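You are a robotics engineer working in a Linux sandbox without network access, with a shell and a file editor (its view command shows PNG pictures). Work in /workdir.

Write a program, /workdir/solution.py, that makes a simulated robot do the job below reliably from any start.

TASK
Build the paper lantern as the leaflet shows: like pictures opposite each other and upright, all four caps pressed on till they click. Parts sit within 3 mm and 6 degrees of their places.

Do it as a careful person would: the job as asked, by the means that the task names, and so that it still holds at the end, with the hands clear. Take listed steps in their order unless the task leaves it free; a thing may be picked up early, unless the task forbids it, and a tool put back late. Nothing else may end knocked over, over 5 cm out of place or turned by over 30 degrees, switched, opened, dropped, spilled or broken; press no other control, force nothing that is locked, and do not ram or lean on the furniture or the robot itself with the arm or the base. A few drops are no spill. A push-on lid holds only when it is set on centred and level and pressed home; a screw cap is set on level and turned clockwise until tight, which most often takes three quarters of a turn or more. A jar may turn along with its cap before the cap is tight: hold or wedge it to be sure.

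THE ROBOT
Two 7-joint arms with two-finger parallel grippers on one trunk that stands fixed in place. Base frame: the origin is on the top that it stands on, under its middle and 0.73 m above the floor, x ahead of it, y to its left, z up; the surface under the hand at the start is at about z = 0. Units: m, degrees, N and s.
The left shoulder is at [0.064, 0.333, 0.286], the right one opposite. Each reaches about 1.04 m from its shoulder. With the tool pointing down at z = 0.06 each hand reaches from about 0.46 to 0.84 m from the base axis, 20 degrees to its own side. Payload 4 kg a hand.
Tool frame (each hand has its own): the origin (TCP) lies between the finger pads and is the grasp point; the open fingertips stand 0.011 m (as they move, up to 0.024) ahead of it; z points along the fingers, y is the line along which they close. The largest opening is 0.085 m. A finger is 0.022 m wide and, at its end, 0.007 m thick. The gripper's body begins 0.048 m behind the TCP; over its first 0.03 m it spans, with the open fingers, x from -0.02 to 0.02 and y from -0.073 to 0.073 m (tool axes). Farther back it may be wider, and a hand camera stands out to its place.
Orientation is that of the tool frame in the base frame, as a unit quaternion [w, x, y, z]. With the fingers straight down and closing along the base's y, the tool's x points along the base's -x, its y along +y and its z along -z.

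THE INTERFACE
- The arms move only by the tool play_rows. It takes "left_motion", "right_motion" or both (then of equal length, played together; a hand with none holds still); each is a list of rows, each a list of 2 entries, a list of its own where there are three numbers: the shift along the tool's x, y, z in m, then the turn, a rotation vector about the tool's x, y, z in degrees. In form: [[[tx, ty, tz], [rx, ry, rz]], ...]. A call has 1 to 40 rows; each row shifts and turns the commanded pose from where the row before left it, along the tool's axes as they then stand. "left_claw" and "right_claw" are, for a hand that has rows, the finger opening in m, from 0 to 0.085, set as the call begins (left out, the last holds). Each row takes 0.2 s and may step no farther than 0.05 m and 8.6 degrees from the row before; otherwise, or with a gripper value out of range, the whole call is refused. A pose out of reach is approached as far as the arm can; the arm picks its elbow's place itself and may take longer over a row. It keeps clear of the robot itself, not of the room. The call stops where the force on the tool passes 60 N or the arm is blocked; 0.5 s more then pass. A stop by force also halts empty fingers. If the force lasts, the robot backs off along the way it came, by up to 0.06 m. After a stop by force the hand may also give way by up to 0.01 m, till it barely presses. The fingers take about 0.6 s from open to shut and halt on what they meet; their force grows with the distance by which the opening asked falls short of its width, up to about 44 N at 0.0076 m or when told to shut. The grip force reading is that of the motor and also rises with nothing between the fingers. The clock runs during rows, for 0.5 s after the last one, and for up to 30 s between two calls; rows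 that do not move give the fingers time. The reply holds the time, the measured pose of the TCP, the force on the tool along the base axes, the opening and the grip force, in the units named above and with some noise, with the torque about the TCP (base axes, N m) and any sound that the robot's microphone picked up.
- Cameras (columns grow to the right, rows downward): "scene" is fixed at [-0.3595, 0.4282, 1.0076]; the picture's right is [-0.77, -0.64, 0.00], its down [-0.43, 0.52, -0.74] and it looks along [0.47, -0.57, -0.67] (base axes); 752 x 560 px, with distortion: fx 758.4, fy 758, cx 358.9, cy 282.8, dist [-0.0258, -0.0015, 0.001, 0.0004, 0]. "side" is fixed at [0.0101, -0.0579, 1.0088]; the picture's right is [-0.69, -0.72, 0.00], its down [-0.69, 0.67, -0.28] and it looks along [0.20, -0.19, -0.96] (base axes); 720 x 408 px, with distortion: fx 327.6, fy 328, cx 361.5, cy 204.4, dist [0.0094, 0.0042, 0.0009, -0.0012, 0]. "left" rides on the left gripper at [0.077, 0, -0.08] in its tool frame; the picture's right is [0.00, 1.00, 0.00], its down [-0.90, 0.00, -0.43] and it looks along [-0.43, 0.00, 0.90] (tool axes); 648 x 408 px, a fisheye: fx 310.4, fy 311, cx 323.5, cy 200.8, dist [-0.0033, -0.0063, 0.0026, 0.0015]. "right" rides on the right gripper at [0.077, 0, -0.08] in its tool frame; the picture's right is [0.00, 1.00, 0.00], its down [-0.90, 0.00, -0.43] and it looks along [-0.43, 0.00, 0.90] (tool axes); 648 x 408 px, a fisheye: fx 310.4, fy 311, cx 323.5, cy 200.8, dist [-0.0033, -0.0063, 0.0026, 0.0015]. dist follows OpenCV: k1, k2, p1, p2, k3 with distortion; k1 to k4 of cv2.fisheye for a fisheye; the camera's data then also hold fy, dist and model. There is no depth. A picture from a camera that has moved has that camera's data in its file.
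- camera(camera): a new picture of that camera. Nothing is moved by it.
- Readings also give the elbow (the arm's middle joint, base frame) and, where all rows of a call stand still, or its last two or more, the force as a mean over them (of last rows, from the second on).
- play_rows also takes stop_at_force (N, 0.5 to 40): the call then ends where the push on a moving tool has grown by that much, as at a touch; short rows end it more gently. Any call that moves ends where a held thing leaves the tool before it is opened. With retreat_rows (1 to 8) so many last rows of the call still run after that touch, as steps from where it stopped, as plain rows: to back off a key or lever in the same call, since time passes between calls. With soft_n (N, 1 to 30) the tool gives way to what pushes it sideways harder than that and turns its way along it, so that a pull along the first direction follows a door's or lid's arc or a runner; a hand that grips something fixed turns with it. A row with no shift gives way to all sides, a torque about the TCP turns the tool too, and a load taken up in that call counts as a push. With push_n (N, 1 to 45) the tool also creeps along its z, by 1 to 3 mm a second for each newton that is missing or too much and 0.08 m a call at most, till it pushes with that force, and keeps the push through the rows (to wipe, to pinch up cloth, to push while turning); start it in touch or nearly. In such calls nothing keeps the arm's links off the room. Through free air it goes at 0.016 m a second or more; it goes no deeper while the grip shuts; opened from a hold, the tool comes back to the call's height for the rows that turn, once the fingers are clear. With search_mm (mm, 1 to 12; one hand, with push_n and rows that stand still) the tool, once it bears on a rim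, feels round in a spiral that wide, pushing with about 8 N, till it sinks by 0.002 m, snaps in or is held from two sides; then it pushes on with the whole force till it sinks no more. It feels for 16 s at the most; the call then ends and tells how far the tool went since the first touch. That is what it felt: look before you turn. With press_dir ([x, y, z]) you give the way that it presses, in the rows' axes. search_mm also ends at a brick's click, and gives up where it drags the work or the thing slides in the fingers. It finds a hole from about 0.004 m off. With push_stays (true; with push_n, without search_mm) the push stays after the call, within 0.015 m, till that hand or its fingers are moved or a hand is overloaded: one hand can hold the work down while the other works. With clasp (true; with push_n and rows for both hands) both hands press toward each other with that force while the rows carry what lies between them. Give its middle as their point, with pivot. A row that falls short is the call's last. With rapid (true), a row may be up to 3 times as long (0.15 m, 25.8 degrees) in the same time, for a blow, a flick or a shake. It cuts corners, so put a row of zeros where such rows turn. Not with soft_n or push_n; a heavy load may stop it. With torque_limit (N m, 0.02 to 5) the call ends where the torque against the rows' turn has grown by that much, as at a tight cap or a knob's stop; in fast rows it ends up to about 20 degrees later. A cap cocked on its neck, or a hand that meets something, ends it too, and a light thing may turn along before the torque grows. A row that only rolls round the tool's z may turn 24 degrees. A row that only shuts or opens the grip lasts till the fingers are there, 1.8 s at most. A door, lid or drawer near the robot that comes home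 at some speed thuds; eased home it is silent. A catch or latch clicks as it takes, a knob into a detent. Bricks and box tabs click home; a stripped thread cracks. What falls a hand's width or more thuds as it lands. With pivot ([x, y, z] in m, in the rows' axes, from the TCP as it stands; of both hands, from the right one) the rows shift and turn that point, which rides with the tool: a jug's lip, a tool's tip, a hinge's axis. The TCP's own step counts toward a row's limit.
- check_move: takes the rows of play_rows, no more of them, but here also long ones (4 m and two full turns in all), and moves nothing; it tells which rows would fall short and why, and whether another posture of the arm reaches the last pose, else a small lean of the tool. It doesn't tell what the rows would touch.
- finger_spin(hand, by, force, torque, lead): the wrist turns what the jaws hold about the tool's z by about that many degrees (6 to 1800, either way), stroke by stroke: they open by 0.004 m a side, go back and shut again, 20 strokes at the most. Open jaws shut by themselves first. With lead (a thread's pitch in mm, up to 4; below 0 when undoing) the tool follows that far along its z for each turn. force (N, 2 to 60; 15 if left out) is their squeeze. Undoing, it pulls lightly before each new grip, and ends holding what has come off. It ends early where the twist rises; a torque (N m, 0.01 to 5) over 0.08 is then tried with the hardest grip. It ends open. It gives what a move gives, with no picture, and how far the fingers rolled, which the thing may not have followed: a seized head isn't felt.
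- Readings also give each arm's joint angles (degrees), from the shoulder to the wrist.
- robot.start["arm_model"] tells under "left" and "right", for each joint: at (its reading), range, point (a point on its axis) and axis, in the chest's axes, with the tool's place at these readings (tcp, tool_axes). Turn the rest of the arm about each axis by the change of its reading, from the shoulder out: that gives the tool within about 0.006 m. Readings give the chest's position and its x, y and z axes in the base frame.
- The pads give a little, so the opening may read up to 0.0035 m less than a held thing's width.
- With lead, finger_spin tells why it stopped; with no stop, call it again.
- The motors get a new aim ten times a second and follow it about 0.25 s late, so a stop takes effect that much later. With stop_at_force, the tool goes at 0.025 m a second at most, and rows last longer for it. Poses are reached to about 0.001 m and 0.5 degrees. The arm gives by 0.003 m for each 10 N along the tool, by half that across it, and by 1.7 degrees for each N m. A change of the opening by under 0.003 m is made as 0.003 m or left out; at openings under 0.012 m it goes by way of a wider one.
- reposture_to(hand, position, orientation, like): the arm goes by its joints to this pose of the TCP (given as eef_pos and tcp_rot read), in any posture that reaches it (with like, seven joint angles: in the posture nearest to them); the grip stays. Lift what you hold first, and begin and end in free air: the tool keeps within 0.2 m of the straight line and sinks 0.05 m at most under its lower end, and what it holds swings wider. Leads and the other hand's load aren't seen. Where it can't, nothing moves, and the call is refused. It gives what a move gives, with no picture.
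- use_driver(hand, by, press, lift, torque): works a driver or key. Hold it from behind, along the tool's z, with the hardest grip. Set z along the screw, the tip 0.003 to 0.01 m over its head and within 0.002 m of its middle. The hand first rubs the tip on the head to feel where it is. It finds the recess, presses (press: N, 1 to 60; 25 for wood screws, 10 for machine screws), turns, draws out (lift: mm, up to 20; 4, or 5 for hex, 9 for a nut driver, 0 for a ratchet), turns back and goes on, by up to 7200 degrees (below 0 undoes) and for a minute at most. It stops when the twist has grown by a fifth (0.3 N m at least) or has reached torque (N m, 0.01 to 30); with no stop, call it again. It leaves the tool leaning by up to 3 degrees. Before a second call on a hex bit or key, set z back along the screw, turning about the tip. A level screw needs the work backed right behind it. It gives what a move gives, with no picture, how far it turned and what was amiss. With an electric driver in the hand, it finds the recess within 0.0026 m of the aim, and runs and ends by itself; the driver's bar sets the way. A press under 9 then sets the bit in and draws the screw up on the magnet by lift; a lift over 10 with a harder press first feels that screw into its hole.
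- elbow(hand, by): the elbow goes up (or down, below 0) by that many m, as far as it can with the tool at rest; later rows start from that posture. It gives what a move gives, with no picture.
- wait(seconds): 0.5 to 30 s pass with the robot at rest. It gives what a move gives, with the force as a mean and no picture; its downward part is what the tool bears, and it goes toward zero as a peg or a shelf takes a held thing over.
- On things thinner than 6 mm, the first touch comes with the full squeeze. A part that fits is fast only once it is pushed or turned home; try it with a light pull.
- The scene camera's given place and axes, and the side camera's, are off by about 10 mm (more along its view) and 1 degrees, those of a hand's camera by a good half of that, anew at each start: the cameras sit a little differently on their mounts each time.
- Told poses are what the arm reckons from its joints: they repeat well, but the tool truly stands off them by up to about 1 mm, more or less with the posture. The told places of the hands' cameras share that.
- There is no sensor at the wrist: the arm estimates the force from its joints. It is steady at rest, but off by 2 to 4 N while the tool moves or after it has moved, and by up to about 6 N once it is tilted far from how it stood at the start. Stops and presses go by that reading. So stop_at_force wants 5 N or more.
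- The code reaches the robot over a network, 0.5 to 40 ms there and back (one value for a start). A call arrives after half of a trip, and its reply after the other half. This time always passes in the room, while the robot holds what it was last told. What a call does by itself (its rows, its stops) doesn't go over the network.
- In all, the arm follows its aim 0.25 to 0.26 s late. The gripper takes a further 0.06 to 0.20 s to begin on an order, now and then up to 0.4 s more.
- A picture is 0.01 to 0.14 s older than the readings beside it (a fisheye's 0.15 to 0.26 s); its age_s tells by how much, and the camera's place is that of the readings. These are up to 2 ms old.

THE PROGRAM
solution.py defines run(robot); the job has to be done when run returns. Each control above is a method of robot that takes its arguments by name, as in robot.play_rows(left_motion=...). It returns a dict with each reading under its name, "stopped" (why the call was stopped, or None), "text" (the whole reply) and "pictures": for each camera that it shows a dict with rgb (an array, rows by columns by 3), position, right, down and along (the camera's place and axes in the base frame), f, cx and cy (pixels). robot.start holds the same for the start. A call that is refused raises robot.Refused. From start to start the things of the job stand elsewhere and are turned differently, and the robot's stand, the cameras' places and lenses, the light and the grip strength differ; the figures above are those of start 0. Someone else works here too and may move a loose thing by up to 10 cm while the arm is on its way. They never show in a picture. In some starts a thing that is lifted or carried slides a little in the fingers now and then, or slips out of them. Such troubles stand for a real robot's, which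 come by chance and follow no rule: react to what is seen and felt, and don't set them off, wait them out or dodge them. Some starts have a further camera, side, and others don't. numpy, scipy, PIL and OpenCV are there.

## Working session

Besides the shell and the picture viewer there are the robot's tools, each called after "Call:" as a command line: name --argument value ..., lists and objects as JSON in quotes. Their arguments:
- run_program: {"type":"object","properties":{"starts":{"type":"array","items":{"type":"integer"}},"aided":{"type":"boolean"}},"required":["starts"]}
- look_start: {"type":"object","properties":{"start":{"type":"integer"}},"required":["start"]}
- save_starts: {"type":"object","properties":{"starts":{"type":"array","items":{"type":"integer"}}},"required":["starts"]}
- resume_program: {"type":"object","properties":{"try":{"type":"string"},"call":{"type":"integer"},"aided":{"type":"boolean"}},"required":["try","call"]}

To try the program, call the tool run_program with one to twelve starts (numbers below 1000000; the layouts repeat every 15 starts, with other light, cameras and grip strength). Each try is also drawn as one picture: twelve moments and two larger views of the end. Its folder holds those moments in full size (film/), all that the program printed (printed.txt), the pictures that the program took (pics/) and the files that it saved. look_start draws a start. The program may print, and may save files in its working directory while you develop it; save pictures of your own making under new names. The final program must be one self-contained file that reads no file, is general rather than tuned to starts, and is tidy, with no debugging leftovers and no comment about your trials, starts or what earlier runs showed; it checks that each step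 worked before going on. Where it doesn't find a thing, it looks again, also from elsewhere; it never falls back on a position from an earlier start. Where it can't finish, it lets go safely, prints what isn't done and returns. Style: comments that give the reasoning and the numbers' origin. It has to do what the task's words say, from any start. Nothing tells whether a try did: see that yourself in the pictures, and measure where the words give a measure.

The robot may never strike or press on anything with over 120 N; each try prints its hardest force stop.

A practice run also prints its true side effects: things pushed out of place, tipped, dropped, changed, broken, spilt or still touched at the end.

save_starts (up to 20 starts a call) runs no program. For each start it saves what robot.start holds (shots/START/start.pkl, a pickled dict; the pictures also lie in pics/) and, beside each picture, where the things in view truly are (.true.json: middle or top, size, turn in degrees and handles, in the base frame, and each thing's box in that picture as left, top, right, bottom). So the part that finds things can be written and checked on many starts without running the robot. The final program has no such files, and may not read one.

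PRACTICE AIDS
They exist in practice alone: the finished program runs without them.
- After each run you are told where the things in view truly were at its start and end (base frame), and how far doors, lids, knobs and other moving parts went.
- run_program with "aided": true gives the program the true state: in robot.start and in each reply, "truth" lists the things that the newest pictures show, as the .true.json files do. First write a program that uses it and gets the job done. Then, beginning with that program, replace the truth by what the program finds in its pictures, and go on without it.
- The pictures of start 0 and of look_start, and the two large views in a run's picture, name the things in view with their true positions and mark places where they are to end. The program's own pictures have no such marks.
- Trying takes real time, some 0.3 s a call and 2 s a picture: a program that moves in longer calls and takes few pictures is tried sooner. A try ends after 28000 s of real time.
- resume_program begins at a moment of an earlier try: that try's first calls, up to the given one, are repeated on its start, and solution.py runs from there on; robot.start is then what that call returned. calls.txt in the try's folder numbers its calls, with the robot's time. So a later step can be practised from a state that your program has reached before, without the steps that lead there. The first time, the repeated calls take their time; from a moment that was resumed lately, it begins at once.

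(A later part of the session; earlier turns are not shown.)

View /tmp/scene0.png

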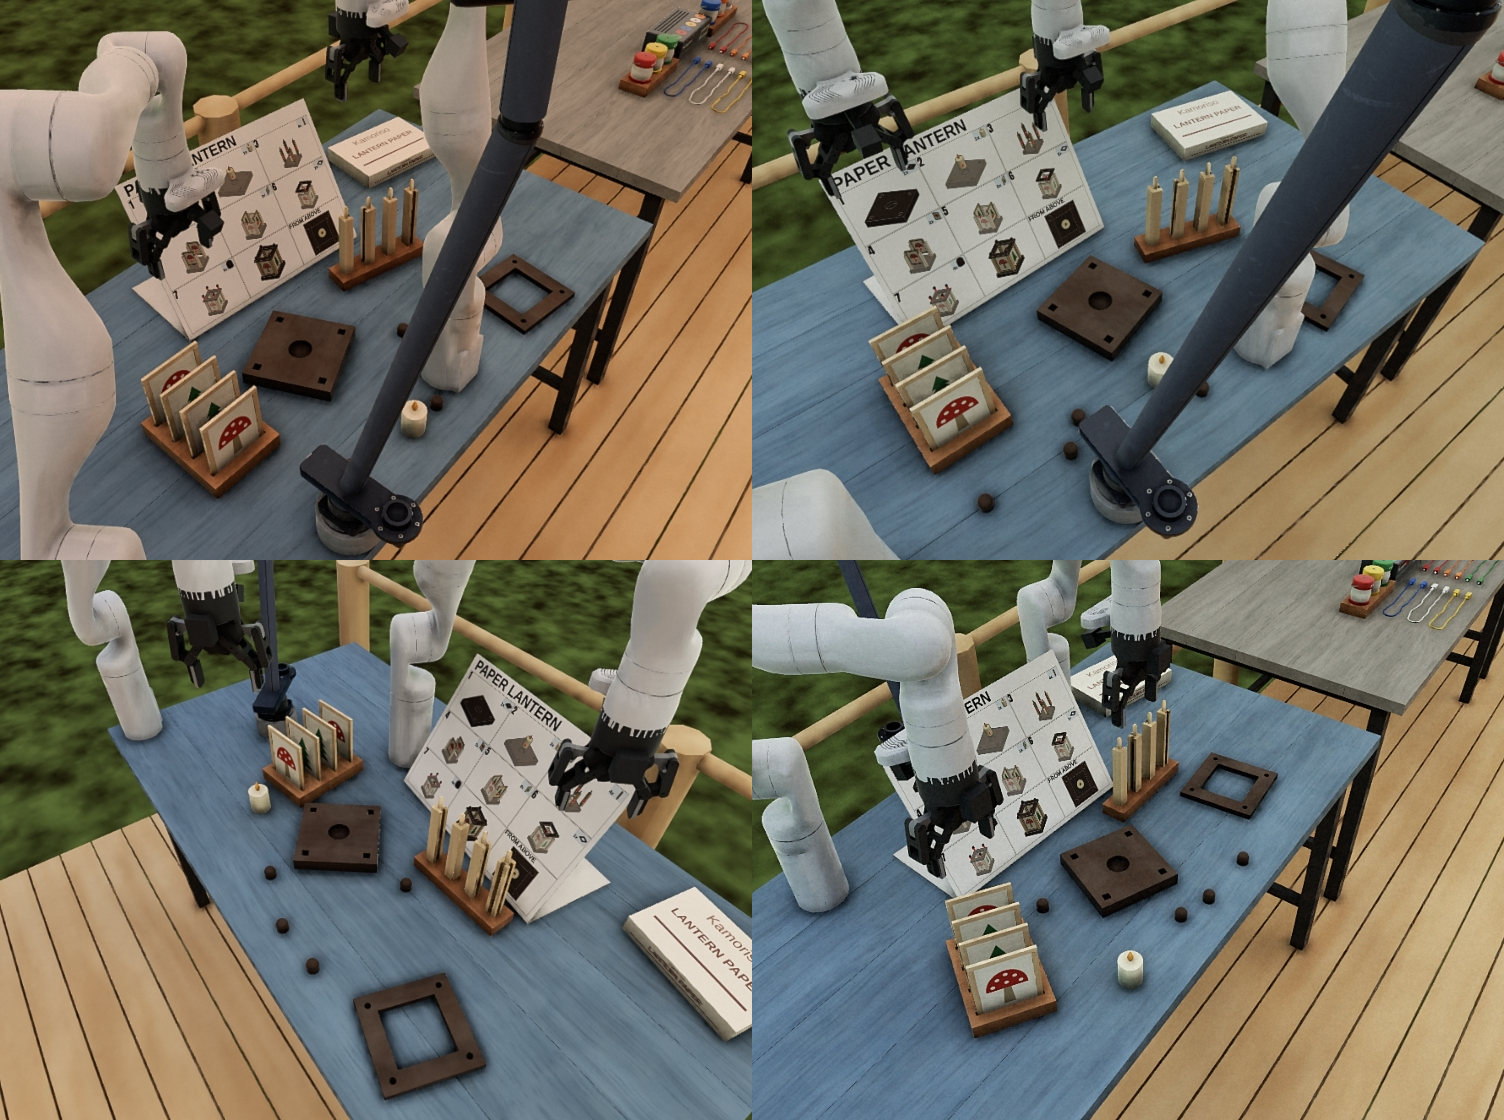

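View /tmp/scene1.png

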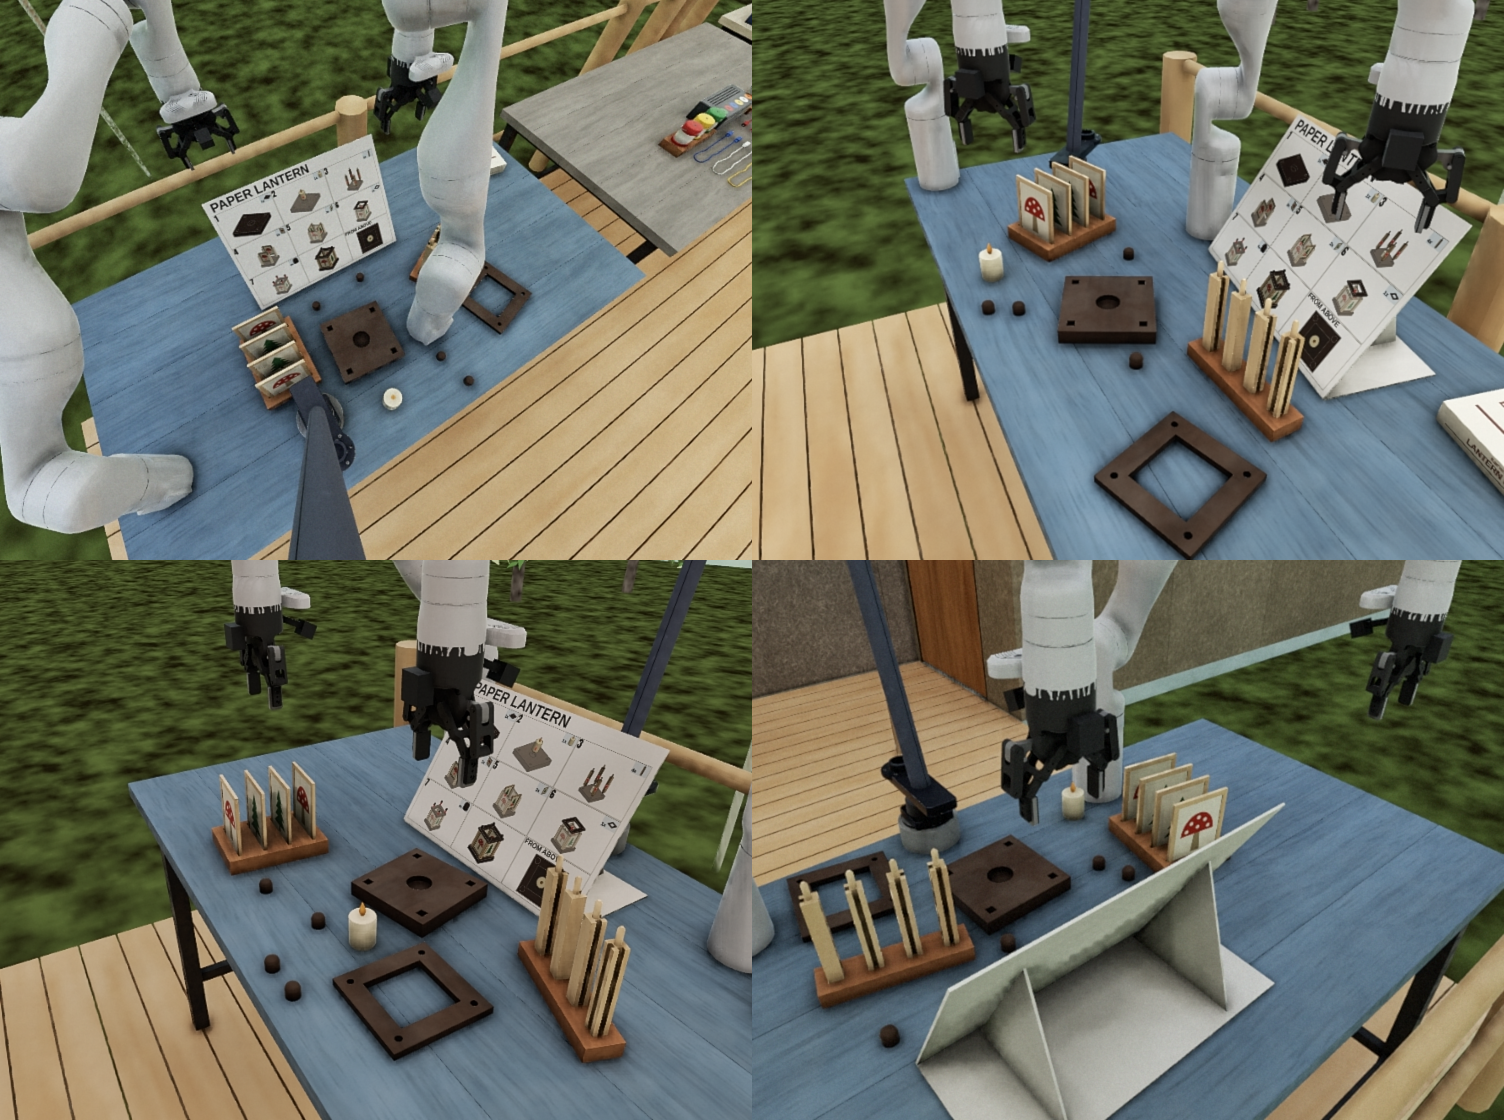

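```bash
cd /workdir; sed -n '120,290p' /tmp/all.txt | grep -v "grooved post\|fir panel" | cut -c1-230
```

```text
== start 7 ['scene', 'right', 'left', 'side'] [0.4675, 0.5899, 0.2525] [0.3755, 0.0195, 0.2506] [-0.0, 0.0, 0.2858] [-16.9, 27.0, 24.6, 83.3, -11.4, 72.2, -137.3] [45.5, 24.8, -3.3, 85.4, 1.4, 69.8, 131.0] [0.06, 0.33, -0.1283] [0
    battery candle [0.1, 0.238, 0.036] [0.04, 0.04, 0.072] 103.0 0 
    crown frame [0.062, -0.174, 0.006] [0.152, 0.152, 0.012] -9.0 0 
    lantern base [0.194, 0.023, 0.013] [0.156, 0.156, 0.026] -86.0 0 
    paper lantern leaflet [0.501, -0.015, 0.133] [0.42, 0.193, 0.265] -89.0 0 
    post cap [0.251, 0.175, 0.011] [0.022, 0.022, 0.022] -55.0 0 
    post cap [0.302, 0.195, 0.011] [0.022, 0.022, 0.022] -24.0 0 
    post cap [0.313, -0.04, 0.011] [0.022, 0.022, 0.022] -19.0 0 
    post cap [0.356, -0.234, 0.011] [0.022, 0.022, 0.022] 75.0 0 
    toadstool panel [0.211, 0.319, 0.071] [0.104, 0.005, 0.13] -98.0 2 
    toadstool panel [0.345, 0.3, 0.071] [0.104, 0.005, 0.13] -98.0 2 
== start 8 ['scene', 'right', 'left', 'side'] [0.4516, -0.085, 0.2976] [0.2076, -0.7816, 0.3044] [-0.0002, -0.0, 0.2858] [50.9, 37.5, 9.6, 54.9, -5.9, 88.0, 137.0] [-50.2, 25.0, 34.5, 78.4, -14.1, 80.9, -95.6] [0.06, 0.33, -0.1283
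    battery candle [0.012, -0.128, 0.036] [0.04, 0.04, 0.072] 60.0 0 
    crown frame [0.166, -0.621, 0.006] [0.152, 0.152, 0.012] -92.0 0 
    lantern base [0.155, -0.179, 0.013] [0.156, 0.156, 0.026] 5.0 0 
    paper lantern leaflet [0.492, -0.347, 0.133] [0.42, 0.193, 0.265] -97.0 0 
    post cap [-0.015, -0.251, 0.011] [0.022, 0.022, 0.022] 71.0 0 
    post cap [0.097, 0.043, 0.011] [0.022, 0.022, 0.022] 124.0 0 
    post cap [0.156, -0.393, 0.011] [0.022, 0.022, 0.022] 160.0 0 
    post cap [0.221, -0.34, 0.011] [0.022, 0.022, 0.022] -11.0 0 
    toadstool panel [0.177, 0.03, 0.071] [0.104, 0.005, 0.13] -105.0 2 
    toadstool panel [0.307, -0.005, 0.071] [0.104, 0.005, 0.13] -105.0 2 
== start 9 ['scene', 'right', 'left', 'side'] [0.4456, 0.113, 0.3282] [0.4694, -0.2742, 0.3189] [0.0001, 0.0, 0.2857] [13.9, 19.9, -22.4, 80.0, 7.5, 81.6, 143.8] [-38.7, 34.2, -79.9, 85.9, 33.7, 87.7, 139.4] [0.06, 0.33, -0.1283] 
    battery candle [0.661, -0.127, 0.036] [0.04, 0.04, 0.072] -7.0 0 
    crown frame [0.487, 0.253, 0.006] [0.152, 0.152, 0.012] 8.0 0 
    lantern base [0.512, -0.057, 0.013] [0.156, 0.156, 0.026] -75.0 0 
    panel rack [0.373, -0.264, 0.014] [0.132, 0.18, 0.028] 93.0 0 
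    post cap [0.493, 0.08, 0.011] [0.022, 0.022, 0.022] 6.0 0 
    post cap [0.547, 0.127, 0.011] [0.022, 0.022, 0.022] 114.0 0 
    post cap [0.6, 0.102, 0.011] [0.022, 0.022, 0.022] -14.0 0 
    post cap [0.615, 0.299, 0.011] [0.022, 0.022, 0.022] 11.0 0 
    toadstool panel [0.304, -0.268, 0.071] [0.104, 0.005, 0.13] 93.0 2 
    toadstool panel [0.438, -0.26, 0.071] [0.104, 0.005, 0.13] 93.0 2 
== start 10 ['scene', 'right', 'left', 'side'] [0.3753, -0.0368, 0.2735] [0.4777, -0.4923, 0.3083] [-0.0, -0.0001, 0.2858] [37.2, 26.8, -19.1, 79.4, 8.9, 75.2, 123.3] [10.3, 23.3, 47.9, 83.6, -17.3, 80.7, -142.0] [0.06, 0.33, -0.1
    battery candle [0.09, -0.098, 0.036] [0.04, 0.04, 0.072] 118.0 0 
    crown frame [0.189, -0.524, 0.006] [0.152, 0.152, 0.012] 26.0 0 
    lantern base [0.221, -0.105, 0.013] [0.156, 0.156, 0.026] -5.0 0 
    paper lantern leaflet [0.516, -0.106, 0.133] [0.42, 0.193, 0.265] -96.0 0 
    post cap [-0.017, -0.349, 0.011] [0.022, 0.022, 0.022] 29.0 0 
    post cap [-0.004, -0.251, 0.011] [0.022, 0.022, 0.022] -174.0 0 
    post cap [0.069, -0.155, 0.011] [0.022, 0.022, 0.022] 77.0 0 
    post cap [0.258, -0.308, 0.011] [0.022, 0.022, 0.022] 138.0 0 
    toadstool panel [0.156, 0.079, 0.071] [0.104, 0.005, 0.13] -72.0 2 
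    toadstool panel [0.284, 0.121, 0.071] [0.104, 0.005, 0.13] -72.0 2 
== start 11 ['scene', 'right', 'left', 'side'] [0.5424, -0.032, 0.2815] [0.4145, -0.6279, 0.2887] [0.0002, 0.0001, 0.2857] [34.6, 43.6, -5.8, 46.7, 4.0, 89.9, 141.2] [-32.2, 22.1, 11.8, 82.5, -4.5, 75.9, -135.7] [0.06, 0.33, -0.12
    battery candle [0.594, -0.252, 0.036] [0.04, 0.04, 0.072] 111.0 0 
    crown frame [0.284, 0.045, 0.006] [0.152, 0.152, 0.012] -154.0 0 
    lantern base [0.393, -0.286, 0.013] [0.156, 0.156, 0.026] -143.0 0 
    paper lantern leaflet [0.266, -0.551, 0.133] [0.42, 0.193, 0.265] 140.0 0 
    post cap [0.323, -0.404, 0.011] [0.022, 0.022, 0.022] 21.0 0 
    post cap [0.428, -0.059, 0.011] [0.022, 0.022, 0.022] -98.0 0 
    post cap [0.535, -0.127, 0.011] [0.022, 0.022, 0.022] 129.0 0 
    post cap [0.643, -0.182, 0.011] [0.022, 0.022, 0.022] -65.0 0 
    toadstool panel [0.476, -0.491, 0.071] [0.104, 0.005, 0.13] 138.0 2 
    toadstool panel [0.566, -0.392, 0.071] [0.104, 0.005, 0.13] 138.0 2 
== start 12 ['scene', 'right', 'left', 'side'] [0.375, -0.0282, 0.2589] [0.4063, -0.478, 0.2776] [0.0, 0.0001, 0.2858] [43.5, 25.5, -7.7, 82.9, 3.5, 71.9, 128.4] [10.1, 12.7, 41.3, 100.6, -8.9, 70.0, -146.4] [0.06, 0.33, -0.1283] 
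    battery candle [0.244, -0.467, 0.036] [0.04, 0.04, 0.072] 170.0 0 
    crown frame [0.498, -0.623, 0.006] [0.152, 0.152, 0.012] 58.0 0 
    lantern base [0.365, -0.311, 0.013] [0.156, 0.156, 0.026] -145.0 0 
    post cap [0.014, -0.235, 0.011] [0.022, 0.022, 0.022] -78.0 0 
    post cap [0.189, -0.408, 0.011] [0.022, 0.022, 0.022] 144.0 0 
    post cap [0.236, -0.24, 0.011] [0.022, 0.022, 0.022] 60.0 0 
    post cap [0.276, -0.557, 0.011] [0.022, 0.022, 0.022] 78.0 0 
    post rack [0.568, -0.413, 0.012] [0.2, 0.052, 0.024] -39.0 0 
    toadstool panel [0.073, -0.155, 0.071] [0.104, 0.005, 0.13] -45.0 2 
    toadstool panel [0.168, -0.059, 0.071] [0.104, 0.005, 0.13] -45.0 2 
== start 13 ['scene', 'right', 'left', 'side'] [0.4441, 0.1185, 0.2978] [0.4477, -0.309, 0.2533] [-0.0001, 0.0001, 0.2858] [0.2, 23.9, -42.6, 84.7, 16.2, 77.6, 136.2] [-47.3, 43.4, -89.6, 99.0, 43.8, 83.1, 131.3] [0.06, 0.33, -0.1
    battery candle [0.648, -0.116, 0.036] [0.04, 0.04, 0.072] -33.0 0 
    crown frame [0.546, 0.299, 0.006] [0.152, 0.152, 0.012] -64.0 0 
    lantern base [0.419, -0.026, 0.013] [0.156, 0.156, 0.026] -153.0 0 
    panel rack [0.507, -0.239, 0.014] [0.132, 0.18, 0.028] 95.0 0 
    post cap [0.416, 0.284, 0.011] [0.022, 0.022, 0.022] -79.0 0 
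    post cap [0.561, 0.015, 0.011] [0.022, 0.022, 0.022] 172.0 0 
    post cap [0.609, 0.03, 0.011] [0.022, 0.022, 0.022] -119.0 0 
    post cap [0.629, 0.076, 0.011] [0.022, 0.022, 0.022] -90.0 0 
    toadstool panel [0.438, -0.246, 0.071] [0.104, 0.005, 0.13] 95.0 2 
    toadstool panel [0.572, -0.233, 0.071] [0.104, 0.005, 0.13] 95.0 2 
== start 14 ['scene', 'right', 'left', 'side'] [0.3572, 0.1166, 0.3567] [0.4309, -0.1615, 0.2505] [0.0002, -0.0, 0.2856] [17.7, 8.4, -21.0, 88.8, 3.0, 83.4, 141.3] [-5.5, 21.7, -41.2, 96.5, 15.4, 67.5, 140.4] [0.06, 0.33, -0.1283]
    battery candle [0.652, -0.142, 0.036] [0.04, 0.04, 0.072] -122.0 0 
    crown frame [0.573, 0.262, 0.006] [0.152, 0.152, 0.012] -87.0 0 
    lantern base [0.49, -0.006, 0.013] [0.156, 0.156, 0.026] 79.0 0 
    panel rack [0.484, -0.208, 0.014] [0.132, 0.18, 0.028] 88.0 0 
    post cap [0.357, 0.103, 0.011] [0.022, 0.022, 0.022] -14.0 0 
    post cap [0.613, 0.093, 0.011] [0.022, 0.022, 0.022] 63.0 0 
    post cap [0.618, 0.032, 0.011] [0.022, 0.022, 0.022] 27.0 0 
    post cap [0.637, -0.239, 0.011] [0.022, 0.022, 0.022] -95.0 0 
    toadstool panel [0.414, -0.206, 0.071] [0.104, 0.005, 0.13] 88.0 2 
    toadstool panel [0.549, -0.211, 0.071] [0.104, 0.005, 0.13] 88.0 2 
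== start 15 ['scene', 'right', 'left', 'side'] [0.5398, -0.0624, 0.3125] [0.469, -0.4926, 0.3098] [-0.0001, -0.0001, 0.2859] [40.2, 47.3, 3.8, 33.3, -2.9, 99.4, 141.9] [10.6, 22.0, 47.8, 84.9, -16.4, 80.3, -142.1] [0.06, 0.33, -0.
    battery candle [0.03, -0.193, 0.036] [0.04, 0.04, 0.072] 2.0 0 
    crown frame [0.062, -0.575, 0.006] [0.152, 0.152, 0.012] -9.0 0 
    lantern base [0.272, -0.188, 0.013] [0.156, 0.156, 0.026] -66.0 0 
    paper lantern leaflet [0.526, -0.309, 0.133] [0.42, 0.193, 0.265] -96.0 0 
    post cap [0.028, -0.255, 0.011] [0.022, 0.022, 0.022] 112.0 0 
    post cap [0.059, -0.069, 0.011] [0.022, 0.022, 0.022] -114.0 0 
    post cap [0.141, -0.434, 0.011] [0.022, 0.022, 0.022] -18.0 0 
    post cap [0.17, -0.352, 0.011] [0.022, 0.022, 0.022] 143.0 0 
    toadstool panel [0.201, 0.03, 0.071] [0.104, 0.005, 0.13] -92.0 2 
    toadstool panel [0.336, 0.026, 0.071] [0.104, 0.005, 0.13] -92.0 2 
== start 16 ['scene', 'right', 'left', 'side'] [0.4396, 0.136, 0.2915] [0.4295, -0.3333, 0.3132] [0.0001, -0.0001, 0.2856] [5.7, 19.8, -29.6, 88.2, 10.0, 74.6, 143.4] [120.8, -40.4, 79.1, 97.2, 39.5, 91.4, 136.2] [0.06, 0.33, -0.1
    battery candle [0.104, -0.151, 0.036] [0.04, 0.04, 0.072] -104.0 0 
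    crown frame [0.094, -0.49, 0.006] [0.152, 0.152, 0.012] 14.0 0 
    lantern base [0.276, -0.162, 0.013] [0.156, 0.156, 0.026] -162.0 0 
    paper lantern leaflet [0.515, -0.074, 0.133] [0.42, 0.193, 0.265] -86.0 0 
    post cap [0.049, -0.189, 0.011] [0.022, 0.022, 0.022] -118.0 0 
    post cap [0.09, 0.031, 0.011] [0.022, 0.022, 0.022] -101.0 0 
    post cap [0.099, 0.167, 0.011] [0.022, 0.022, 0.022] 59.0 0 
    post cap [0.126, -0.009, 0.011] [0.022, 0.022, 0.022] -177.0 0 
    toadstool panel [0.206, 0.139, 0.071] [0.104, 0.005, 0.13] -90.0 2 
    toadstool panel [0.341, 0.139, 0.071] [0.104, 0.005, 0.13] -90.0 2 
== start 17 ['scene', 'right', 'left', 'side'] [0.4205, 0.4499, 0.345] [0.3747, 0.0375, 0.3502] [0.0, 0.0, 0.2858] [13.1, 10.3, 38.9, 90.0, -6.6, 82.1, -153.7] [49.3, 23.7, 0.0, 68.4, 0.0, 87.8, 130.6] [0.06, 0.33, -0.1283] [0.06,
```

View /tmp/scene2.png

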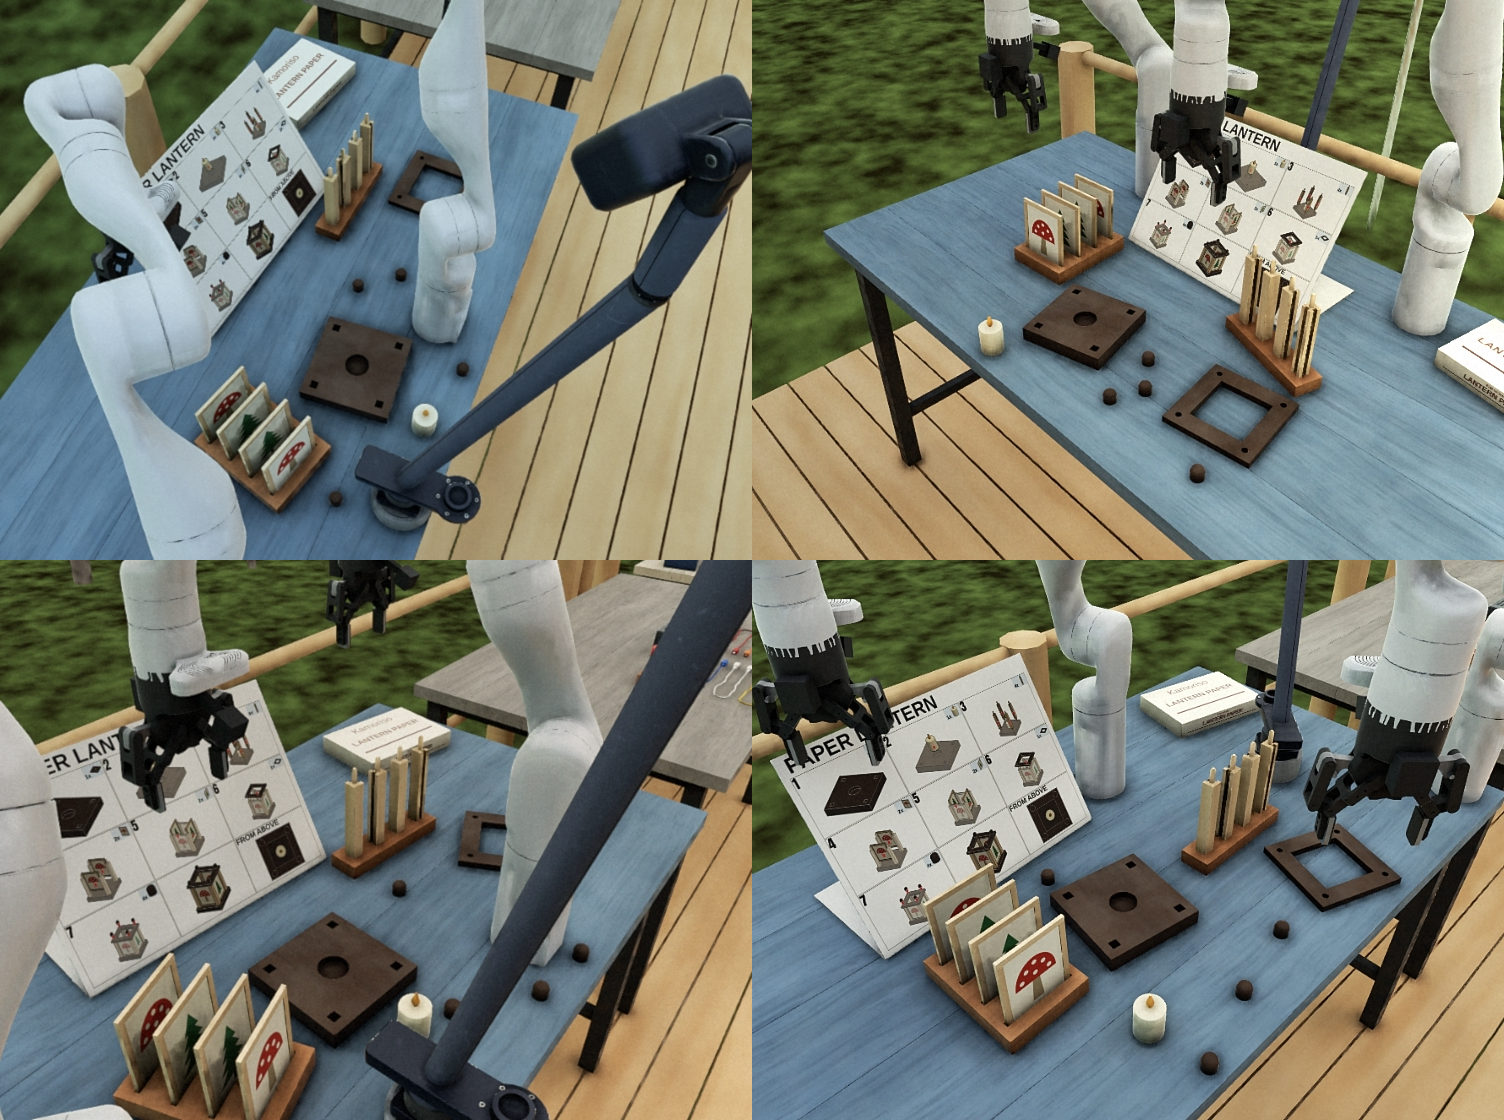

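View /tmp/scene3.png

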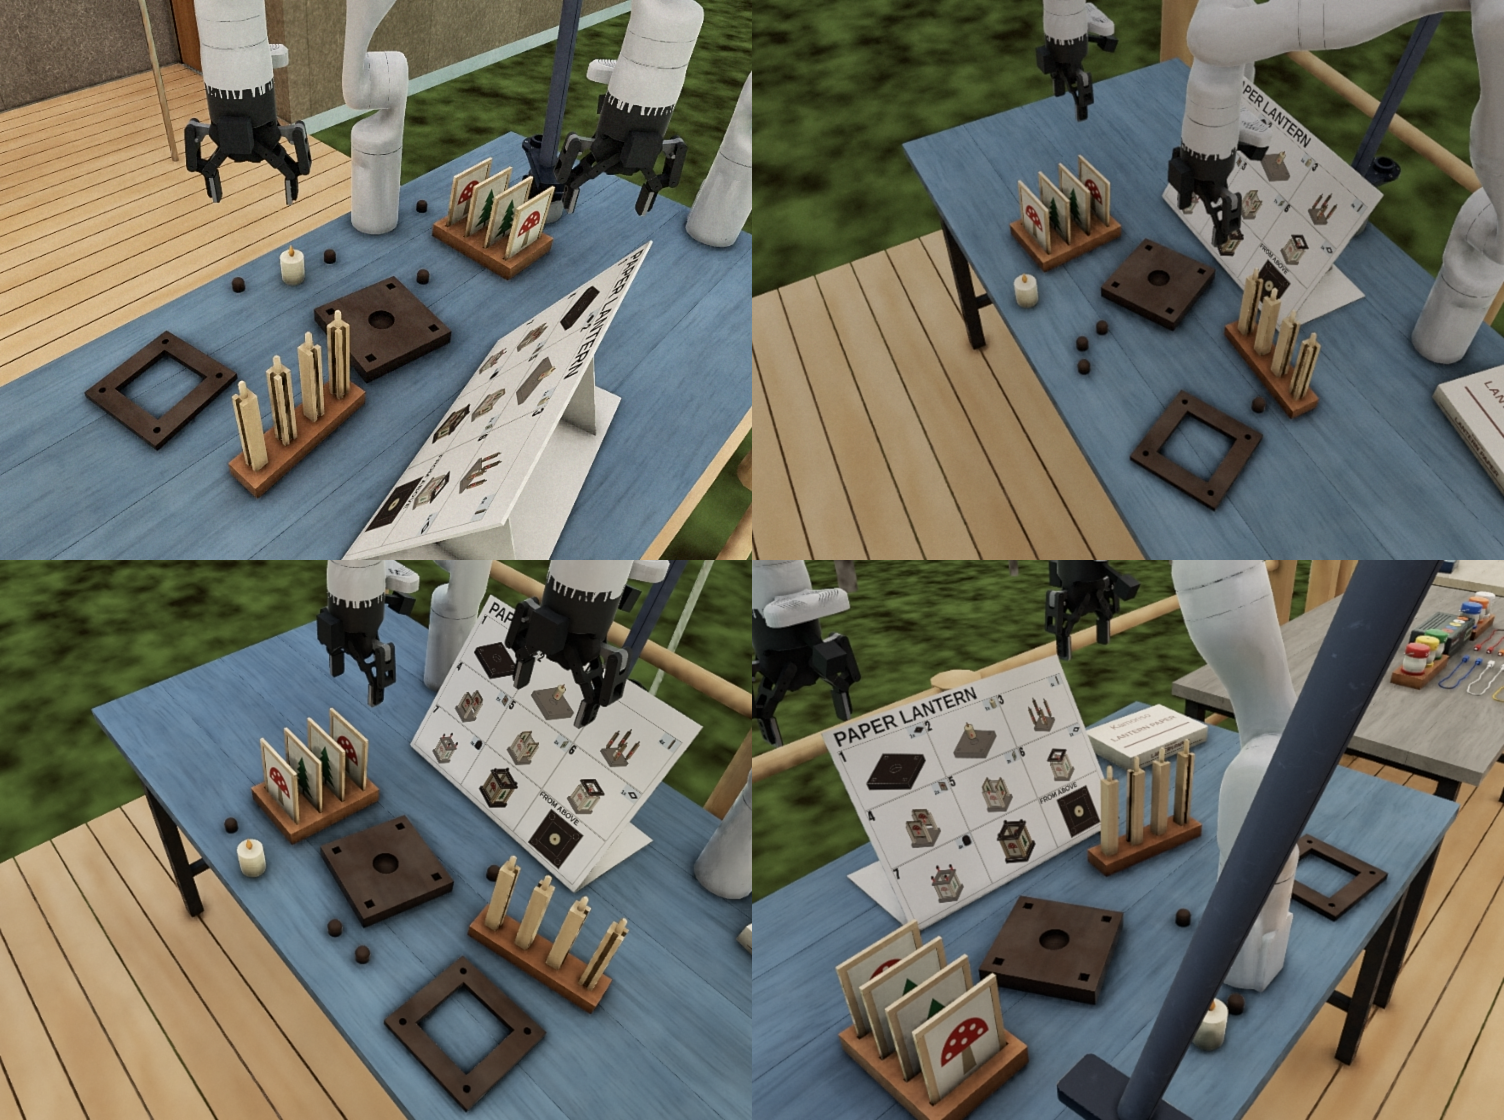

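Call:
look_start --start 9

```text
time_s: 0.0
left_eef_pos: [0.4456, 0.113, 0.3282]
left_tcp_rot: [0.001, -0.001, 1.0, 0.0]
left_contact_force: [0.0, 0.0, 0.0]
left_torque: [0.0, 0.0, 0.0]
left_opening: 0.0853
left_grasp_force: 0.0
left_joint angles: [13.9, 19.9, -22.4, 80.0, 7.5, 81.6, 143.8]
left_elbow: [0.1979, 0.3021, 0.682]
right_eef_pos: [0.4694, -0.2742, 0.3189]
right_tcp_rot: [0.0, 0.0, 1.0, 0.0]
right_contact_force: [0.0, 0.0, 0.0]
right_torque: [0.0, 0.0, 0.0]
right_opening: 0.0853
right_grasp_force: 0.1
right_joint angles: [-38.7, 34.2, -79.9, 85.9, 33.7, 87.7, 139.4]
right_elbow: [0.2339, -0.4829, 0.6372]
chest position: [0.0001, 0.0, 0.2857]
chest axes: [[1.0, 0.0004, 0.0], [-0.0004, 1.0, 0.0], [0.0, 0.0, 1.0]]
pictures: runs/002_start9/pics/000_scene.png, runs/002_start9/pics/000_right.png, runs/002_start9/pics/000_left.png, runs/002_start9/pics/000_side.png
```

```bash
cd /workdir; python3 -c "
import cv2
im=cv2.imread('shots/11/pics/000_scene.png')
cv2.imwrite('/tmp/a.png',cv2.resize(im[80:380,0:350],None,fx=4,fy=4,interpolation=cv2.INTER_CUBIC))
"; sed -n '290,400p' /tmp/all.txt | grep "==" | cut -c1-200; grep -c side /tmp/all.txt
```

```text
== start 17 ['scene', 'right', 'left', 'side'] [0.4205, 0.4499, 0.345] [0.3747, 0.0375, 0.3502] [0.0, 0.0, 0.2858] [13.1, 10.3, 38.9, 90.0, -6.6, 82.1, -153.7] [49.3, 23.7, 0.0, 68.4, 0.0, 87.8, 130.6
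== start 18 ['scene', 'right', 'left', 'side'] [0.4426, 0.1248, 0.3013] [0.4829, -0.2492, 0.3289] [0.0002, -0.0001, 0.2857] [-2.1, 23.9, -45.1, 84.8, 17.0, 78.4, 136.0] [-29.5, 29.3, -66.1, 81.3, 26.6
== start 19 ['scene', 'right', 'left', 'side'] [0.5416, -0.0493, 0.3085] [0.4102, -0.4744, 0.3539] [0.0001, -0.0001, 0.2858] [33.5, 46.5, -15.3, 37.0, 11.1, 97.3, 137.4] [18.4, 11.1, 50.9, 89.0, -8.7,
20
```

View /tmp/a.png

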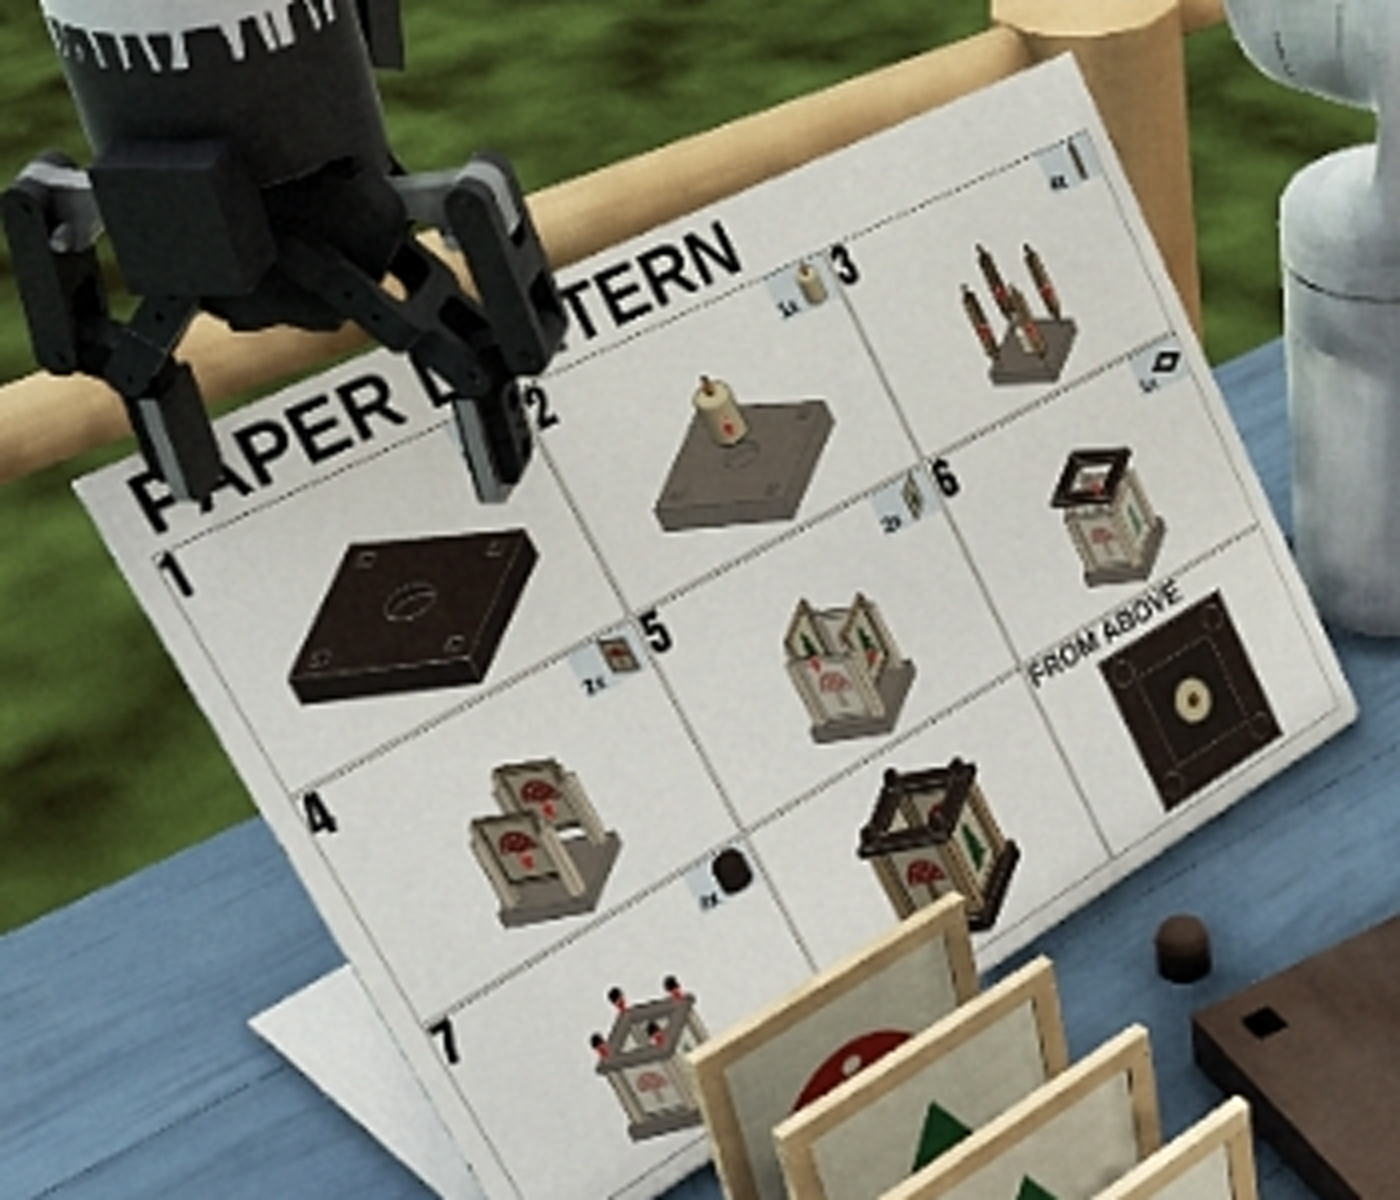

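View /workdir/runs/002_start9/pics/000_scene.png

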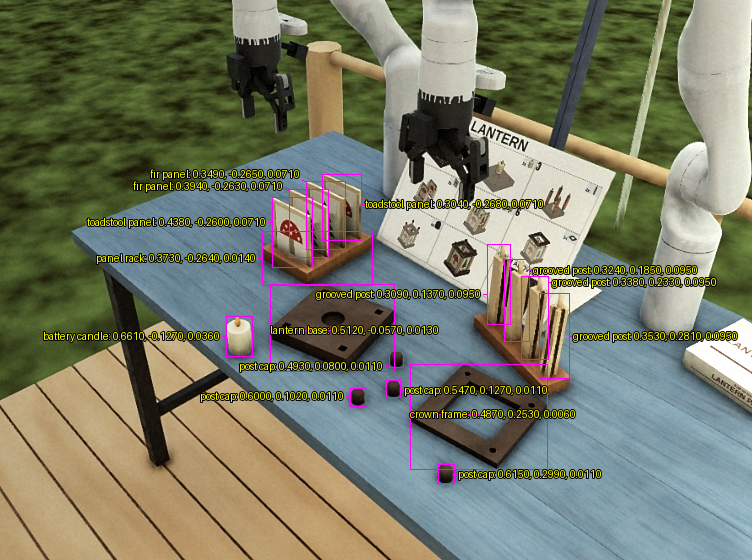

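```bash
cd /workdir; python3 -c "
import cv2,numpy as np,json
ims=[cv2.imread(f'shots/{s}/pics/000_side.png') for s in range(8)]
print([i.shape for i in ims])
a=[cv2.resize(i,(720,408)) for i in ims]
cv2.imwrite(f'/tmp/a.png',np.vstack([np.hstack(a[0:2]),np.hstack(a[2:4]),np.hstack(a[4:6])]))
for s in range(20):
    for c in ['scene','side','left']:
        j=json.load(open(f'shots/{s}/pics/000_{c}.json')); print(s,c,j['position'],j['along'],j['f'],j['cx'],j['cy'],j['dist'][:2])
"; python3 -c "
import importlib
for m in ['torch','sklearn','skimage','numba','matplotlib','mujoco','trimesh','jax']:
    try: importlib.import_module(m); print(m,'ok')
    except Exception as e: print(m,'no')
"; which gcc g++ cc
```

```text
[(408, 720, 3), (408, 720, 3), (408, 720, 3), (408, 720, 3), (408, 720, 3), (408, 720, 3), (408, 720, 3), (408, 720, 3)]
0 scene [-0.3595, 0.4282, 1.0076] [0.4701, -0.5689, -0.6748] 758.4 358.9 282.8 [-0.0258, -0.0015]
0 side [0.0101, -0.0579, 1.0088] [0.2021, -0.1948, -0.9598] 327.6 361.5 204.4 [0.0094, 0.0042]
0 left [0.2957, -0.057, 0.3541] [0.4323, 0.0011, -0.9017] 310.4 323.5 200.8 [-0.0033, -0.0063]
1 scene [-0.2508, 0.2063, 0.7975] [0.5239, -0.3925, -0.7559] 593.6 358.9 282.8 [-0.0258, -0.0015]
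1 side [0.3619, -0.0803, 1.0367] [-0.1561, -0.0529, -0.9863] 544.3 361.5 204.4 [0.0094, 0.0042]
1 left [0.3738, 0.0898, 0.395] [0.431, -0.0023, -0.9024] 310.4 323.5 200.8 [-0.0033, -0.0063]
2 scene [1.0446, 0.4057, 0.788] [-0.6605, -0.1227, -0.7407] 538.2 358.9 282.8 [-0.0258, -0.0015]
2 side [0.3517, 0.3135, 1.0383] [0.0938, -0.0634, -0.9936] 544.3 361.5 204.4 [0.0094, 0.0042]
2 left [0.3975, 0.6225, 0.358] [0.4296, -0.001, -0.903] 310.4 323.5 200.8 [-0.0033, -0.0063]
3 scene [1.0314, -0.7661, 0.9869] [-0.4246, 0.5856, -0.6904] 758.4 358.9 282.8 [-0.0258, -0.0015]
3 side [0.7276, 0.0999, 1.0501] [-0.1966, -0.1577, -0.9677] 502.9 361.5 204.4 [0.0094, 0.0042]
3 left [0.3729, 0.0934, 0.3917] [0.4311, -0.0011, -0.9023] 310.4 323.5 200.8 [-0.0033, -0.0063]
4 scene [-0.1008, -0.0358, 0.7919] [0.3815, -0.231, -0.895] 336.6 358.9 282.8 [-0.0258, -0.0015]
4 side [0.2465, -0.0199, 1.0567] [-0.202, -0.1831, -0.9621] 474.4 361.5 204.4 [0.0094, 0.0042]
4 left [0.4624, -0.0588, 0.3868] [0.4299, -0.0004, -0.9029] 310.4 323.5 200.8 [-0.0033, -0.0063]
5 scene [1.1592, 0.5368, 0.6302] [-0.7733, -0.2776, -0.5701] 603.7 358.9 282.8 [-0.0258, -0.0015]
5 side [0.4353, 0.3246, 1.0707] [-0.0178, -0.075, -0.997] 423.9 361.5 204.4 [0.0094, 0.0042]
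5 left [0.3687, 0.6063, 0.3615] [0.4305, 0.0008, -0.9027] 310.4 323.5 200.8 [-0.0033, -0.0063]
6 scene [0.9033, 0.6804, 0.6] [-0.4203, -0.761, -0.4942] 651.0 358.9 282.8 [-0.0258, -0.0015]
6 side [0.8974, 0.2621, 1.3234] [-0.3031, -0.2576, -0.9175] 544.3 361.5 204.4 [0.0094, 0.0042]
6 left [0.3705, 0.104, 0.374] [0.4293, 0.0008, -0.9032] 310.4 323.5 200.8 [-0.0033, -0.0063]
7 scene [0.8704, -0.334, 0.6277] [-0.636, 0.5139, -0.5757] 616.1 358.9 282.8 [-0.0258, -0.0015]
7 side [-0.9244, -1.347, 1.2993] [0.5227, 0.6619, -0.5372] 544.3 361.5 204.4 [0.0094, 0.0042]
7 left [0.3901, 0.5899, 0.3326] [0.4315, 0.001, -0.9021] 310.4 323.5 200.8 [-0.0033, -0.0063]
8 scene [-0.0861, 0.3651, 1.2136] [0.206, -0.4939, -0.8448] 758.4 358.9 282.8 [-0.0258, -0.0015]
8 side [-0.0293, -0.2197, 1.0829] [0.2276, -0.0067, -0.9737] 492.7 361.5 204.4 [0.0094, 0.0042]
8 left [0.3749, -0.0851, 0.3778] [0.4304, -0.0011, -0.9026] 310.4 323.5 200.8 [-0.0033, -0.0063]
9 scene [1.1777, 0.7323, 0.8273] [-0.5615, -0.5967, -0.5733] 758.4 358.9 282.8 [-0.0258, -0.0015]
9 side [0.6383, 0.2667, 1.3255] [-0.116, -0.2378, -0.9644] 541.6 361.5 204.4 [0.0094, 0.0042]
9 left [0.3685, 0.113, 0.4081] [0.4309, -0.0016, -0.9024] 310.4 323.5 200.8 [-0.0033, -0.0063]
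10 scene [-0.1969, 0.3935, 0.686] [0.4974, -0.6329, -0.5933] 703.2 358.9 282.8 [-0.0258, -0.0015]
10 side [-0.1098, 0.1053, 1.3388] [0.236, -0.1828, -0.9544] 541.3 361.5 204.4 [0.0094, 0.0042]
10 left [0.2978, -0.0372, 0.3537] [0.4307, 0.0034, -0.9025] 310.4 323.5 200.8 [-0.0033, -0.0063]
11 scene [1.0654, -0.2954, 0.6956] [-0.7631, -0.0038, -0.6462] 658.3 358.9 282.8 [-0.0258, -0.0015]
11 side [0.5367, -0.1115, 1.0347] [-0.1242, -0.1068, -0.9865] 503.2 361.5 204.4 [0.0094, 0.0042]
11 left [0.4653, -0.0324, 0.3618] [0.4299, 0.0017, -0.9029] 310.4 323.5 200.8 [-0.0033, -0.0063]
12 scene [1.0401, -0.3145, 0.6781] [-0.7684, -0.038, -0.6388] 593.9 358.9 282.8 [-0.0258, -0.0015]
12 side [0.6528, -0.9988, 0.678] [-0.3226, 0.6938, -0.6439] 380.7 361.5 204.4 [0.0094, 0.0042]
12 left [0.2979, -0.0282, 0.3391] [0.432, 0.0008, -0.9019] 310.4 323.5 200.8 [-0.0033, -0.0063]
13 scene [0.9498, 0.7729, 1.0497] [-0.3143, -0.6063, -0.7305] 758.4 358.9 282.8 [-0.0258, -0.0015]
13 side [0.7807, -0.1208, 0.9845] [-0.238, 0.0662, -0.969] 420.5 361.5 204.4 [0.0094, 0.0042]
13 left [0.3666, 0.1186, 0.378] [0.4309, -0.0011, -0.9025] 310.4 323.5 200.8 [-0.0033, -0.0063]
14 scene [0.8948, 0.4572, 0.8017] [-0.3962, -0.5155, -0.7598] 628.8 358.9 282.8 [-0.0258, -0.0015]
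14 side [0.6314, 0.1274, 1.3565] [-0.0486, -0.1187, -0.9917] 544.3 361.5 204.4 [0.0094, 0.0042]
14 left [0.2806, 0.1164, 0.4373] [0.4297, -0.0013, -0.903] 310.4 323.5 200.8 [-0.0033, -0.0063]
15 scene [-0.2265, 0.3175, 0.6603] [0.525, -0.6285, -0.5739] 699.7 358.9 282.8 [-0.0258, -0.0015]
15 side [-0.0666, -0.3805, 1.0294] [0.2887, 0.183, -0.9398] 355.9 361.5 204.4 [0.0094, 0.0042]
15 left [0.4627, -0.0624, 0.393] [0.4303, -0.0012, -0.9027] 310.4 323.5 200.8 [-0.0033, -0.0063]
16 scene [-0.143, 0.4236, 0.6822] [0.4546, -0.5993, -0.6589] 555.1 358.9 282.8 [-0.0258, -0.0015]
16 side [-0.0309, -0.1367, 1.0169] [0.2768, 0.0032, -0.9609] 526.3 361.5 204.4 [0.0094, 0.0042]
16 left [0.3625, 0.1356, 0.3714] [0.4319, 0.0006, -0.902] 310.4 323.5 200.8 [-0.0033, -0.0063]
17 scene [1.197, 0.2761, 0.5978] [-0.829, -0.0286, -0.5585] 592.9 358.9 282.8 [-0.0258, -0.0015]
17 side [0.6711, 0.1942, 1.0082] [-0.283, 0.0132, -0.959] 388.5 361.5 204.4 [0.0094, 0.0042]
17 left [0.3436, 0.45, 0.4252] [0.4283, -0.0025, -0.9036] 310.4 323.5 200.8 [-0.0033, -0.0063]
18 scene [0.9735, -0.5993, 0.6218] [-0.5456, 0.6338, -0.5482] 758.4 358.9 282.8 [-0.0258, -0.0015]
18 side [0.7732, -0.1873, 1.0119] [-0.2387, 0.1279, -0.9626] 436.5 361.5 204.4 [0.0094, 0.0042]
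18 left [0.3654, 0.1247, 0.3817] [0.4308, 0.0005, -0.9025] 310.4 323.5 200.8 [-0.0033, -0.0063]
19 scene [-0.2737, 0.377, 1.1561] [0.3932, -0.4729, -0.7885] 758.4 358.9 282.8 [-0.0258, -0.0015]
19 side [0.2749, -0.0669, 1.0672] [-0.1421, -0.1123, -0.9835] 527.2 361.5 204.4 [0.0094, 0.0042]
19 left [0.4648, -0.0498, 0.3889] [0.431, -0.0008, -0.9024] 310.4 323.5 200.8 [-0.0033, -0.0063]
torch no
sklearn no
skimage no
numba no
matplotlib no
mujoco ok
trimesh no
jax nowhich: no gcc in (/usr/local/sbin:/usr/local/bin:/usr/sbin:/usr/bin:/sbin:/bin)
which: no g++ in (/usr/local/sbin:/usr/local/bin:/usr/sbin:/usr/bin:/sbin:/bin)
which: no cc in (/usr/local/sbin:/usr/local/bin:/usr/sbin:/usr/bin:/sbin:/bin)
```

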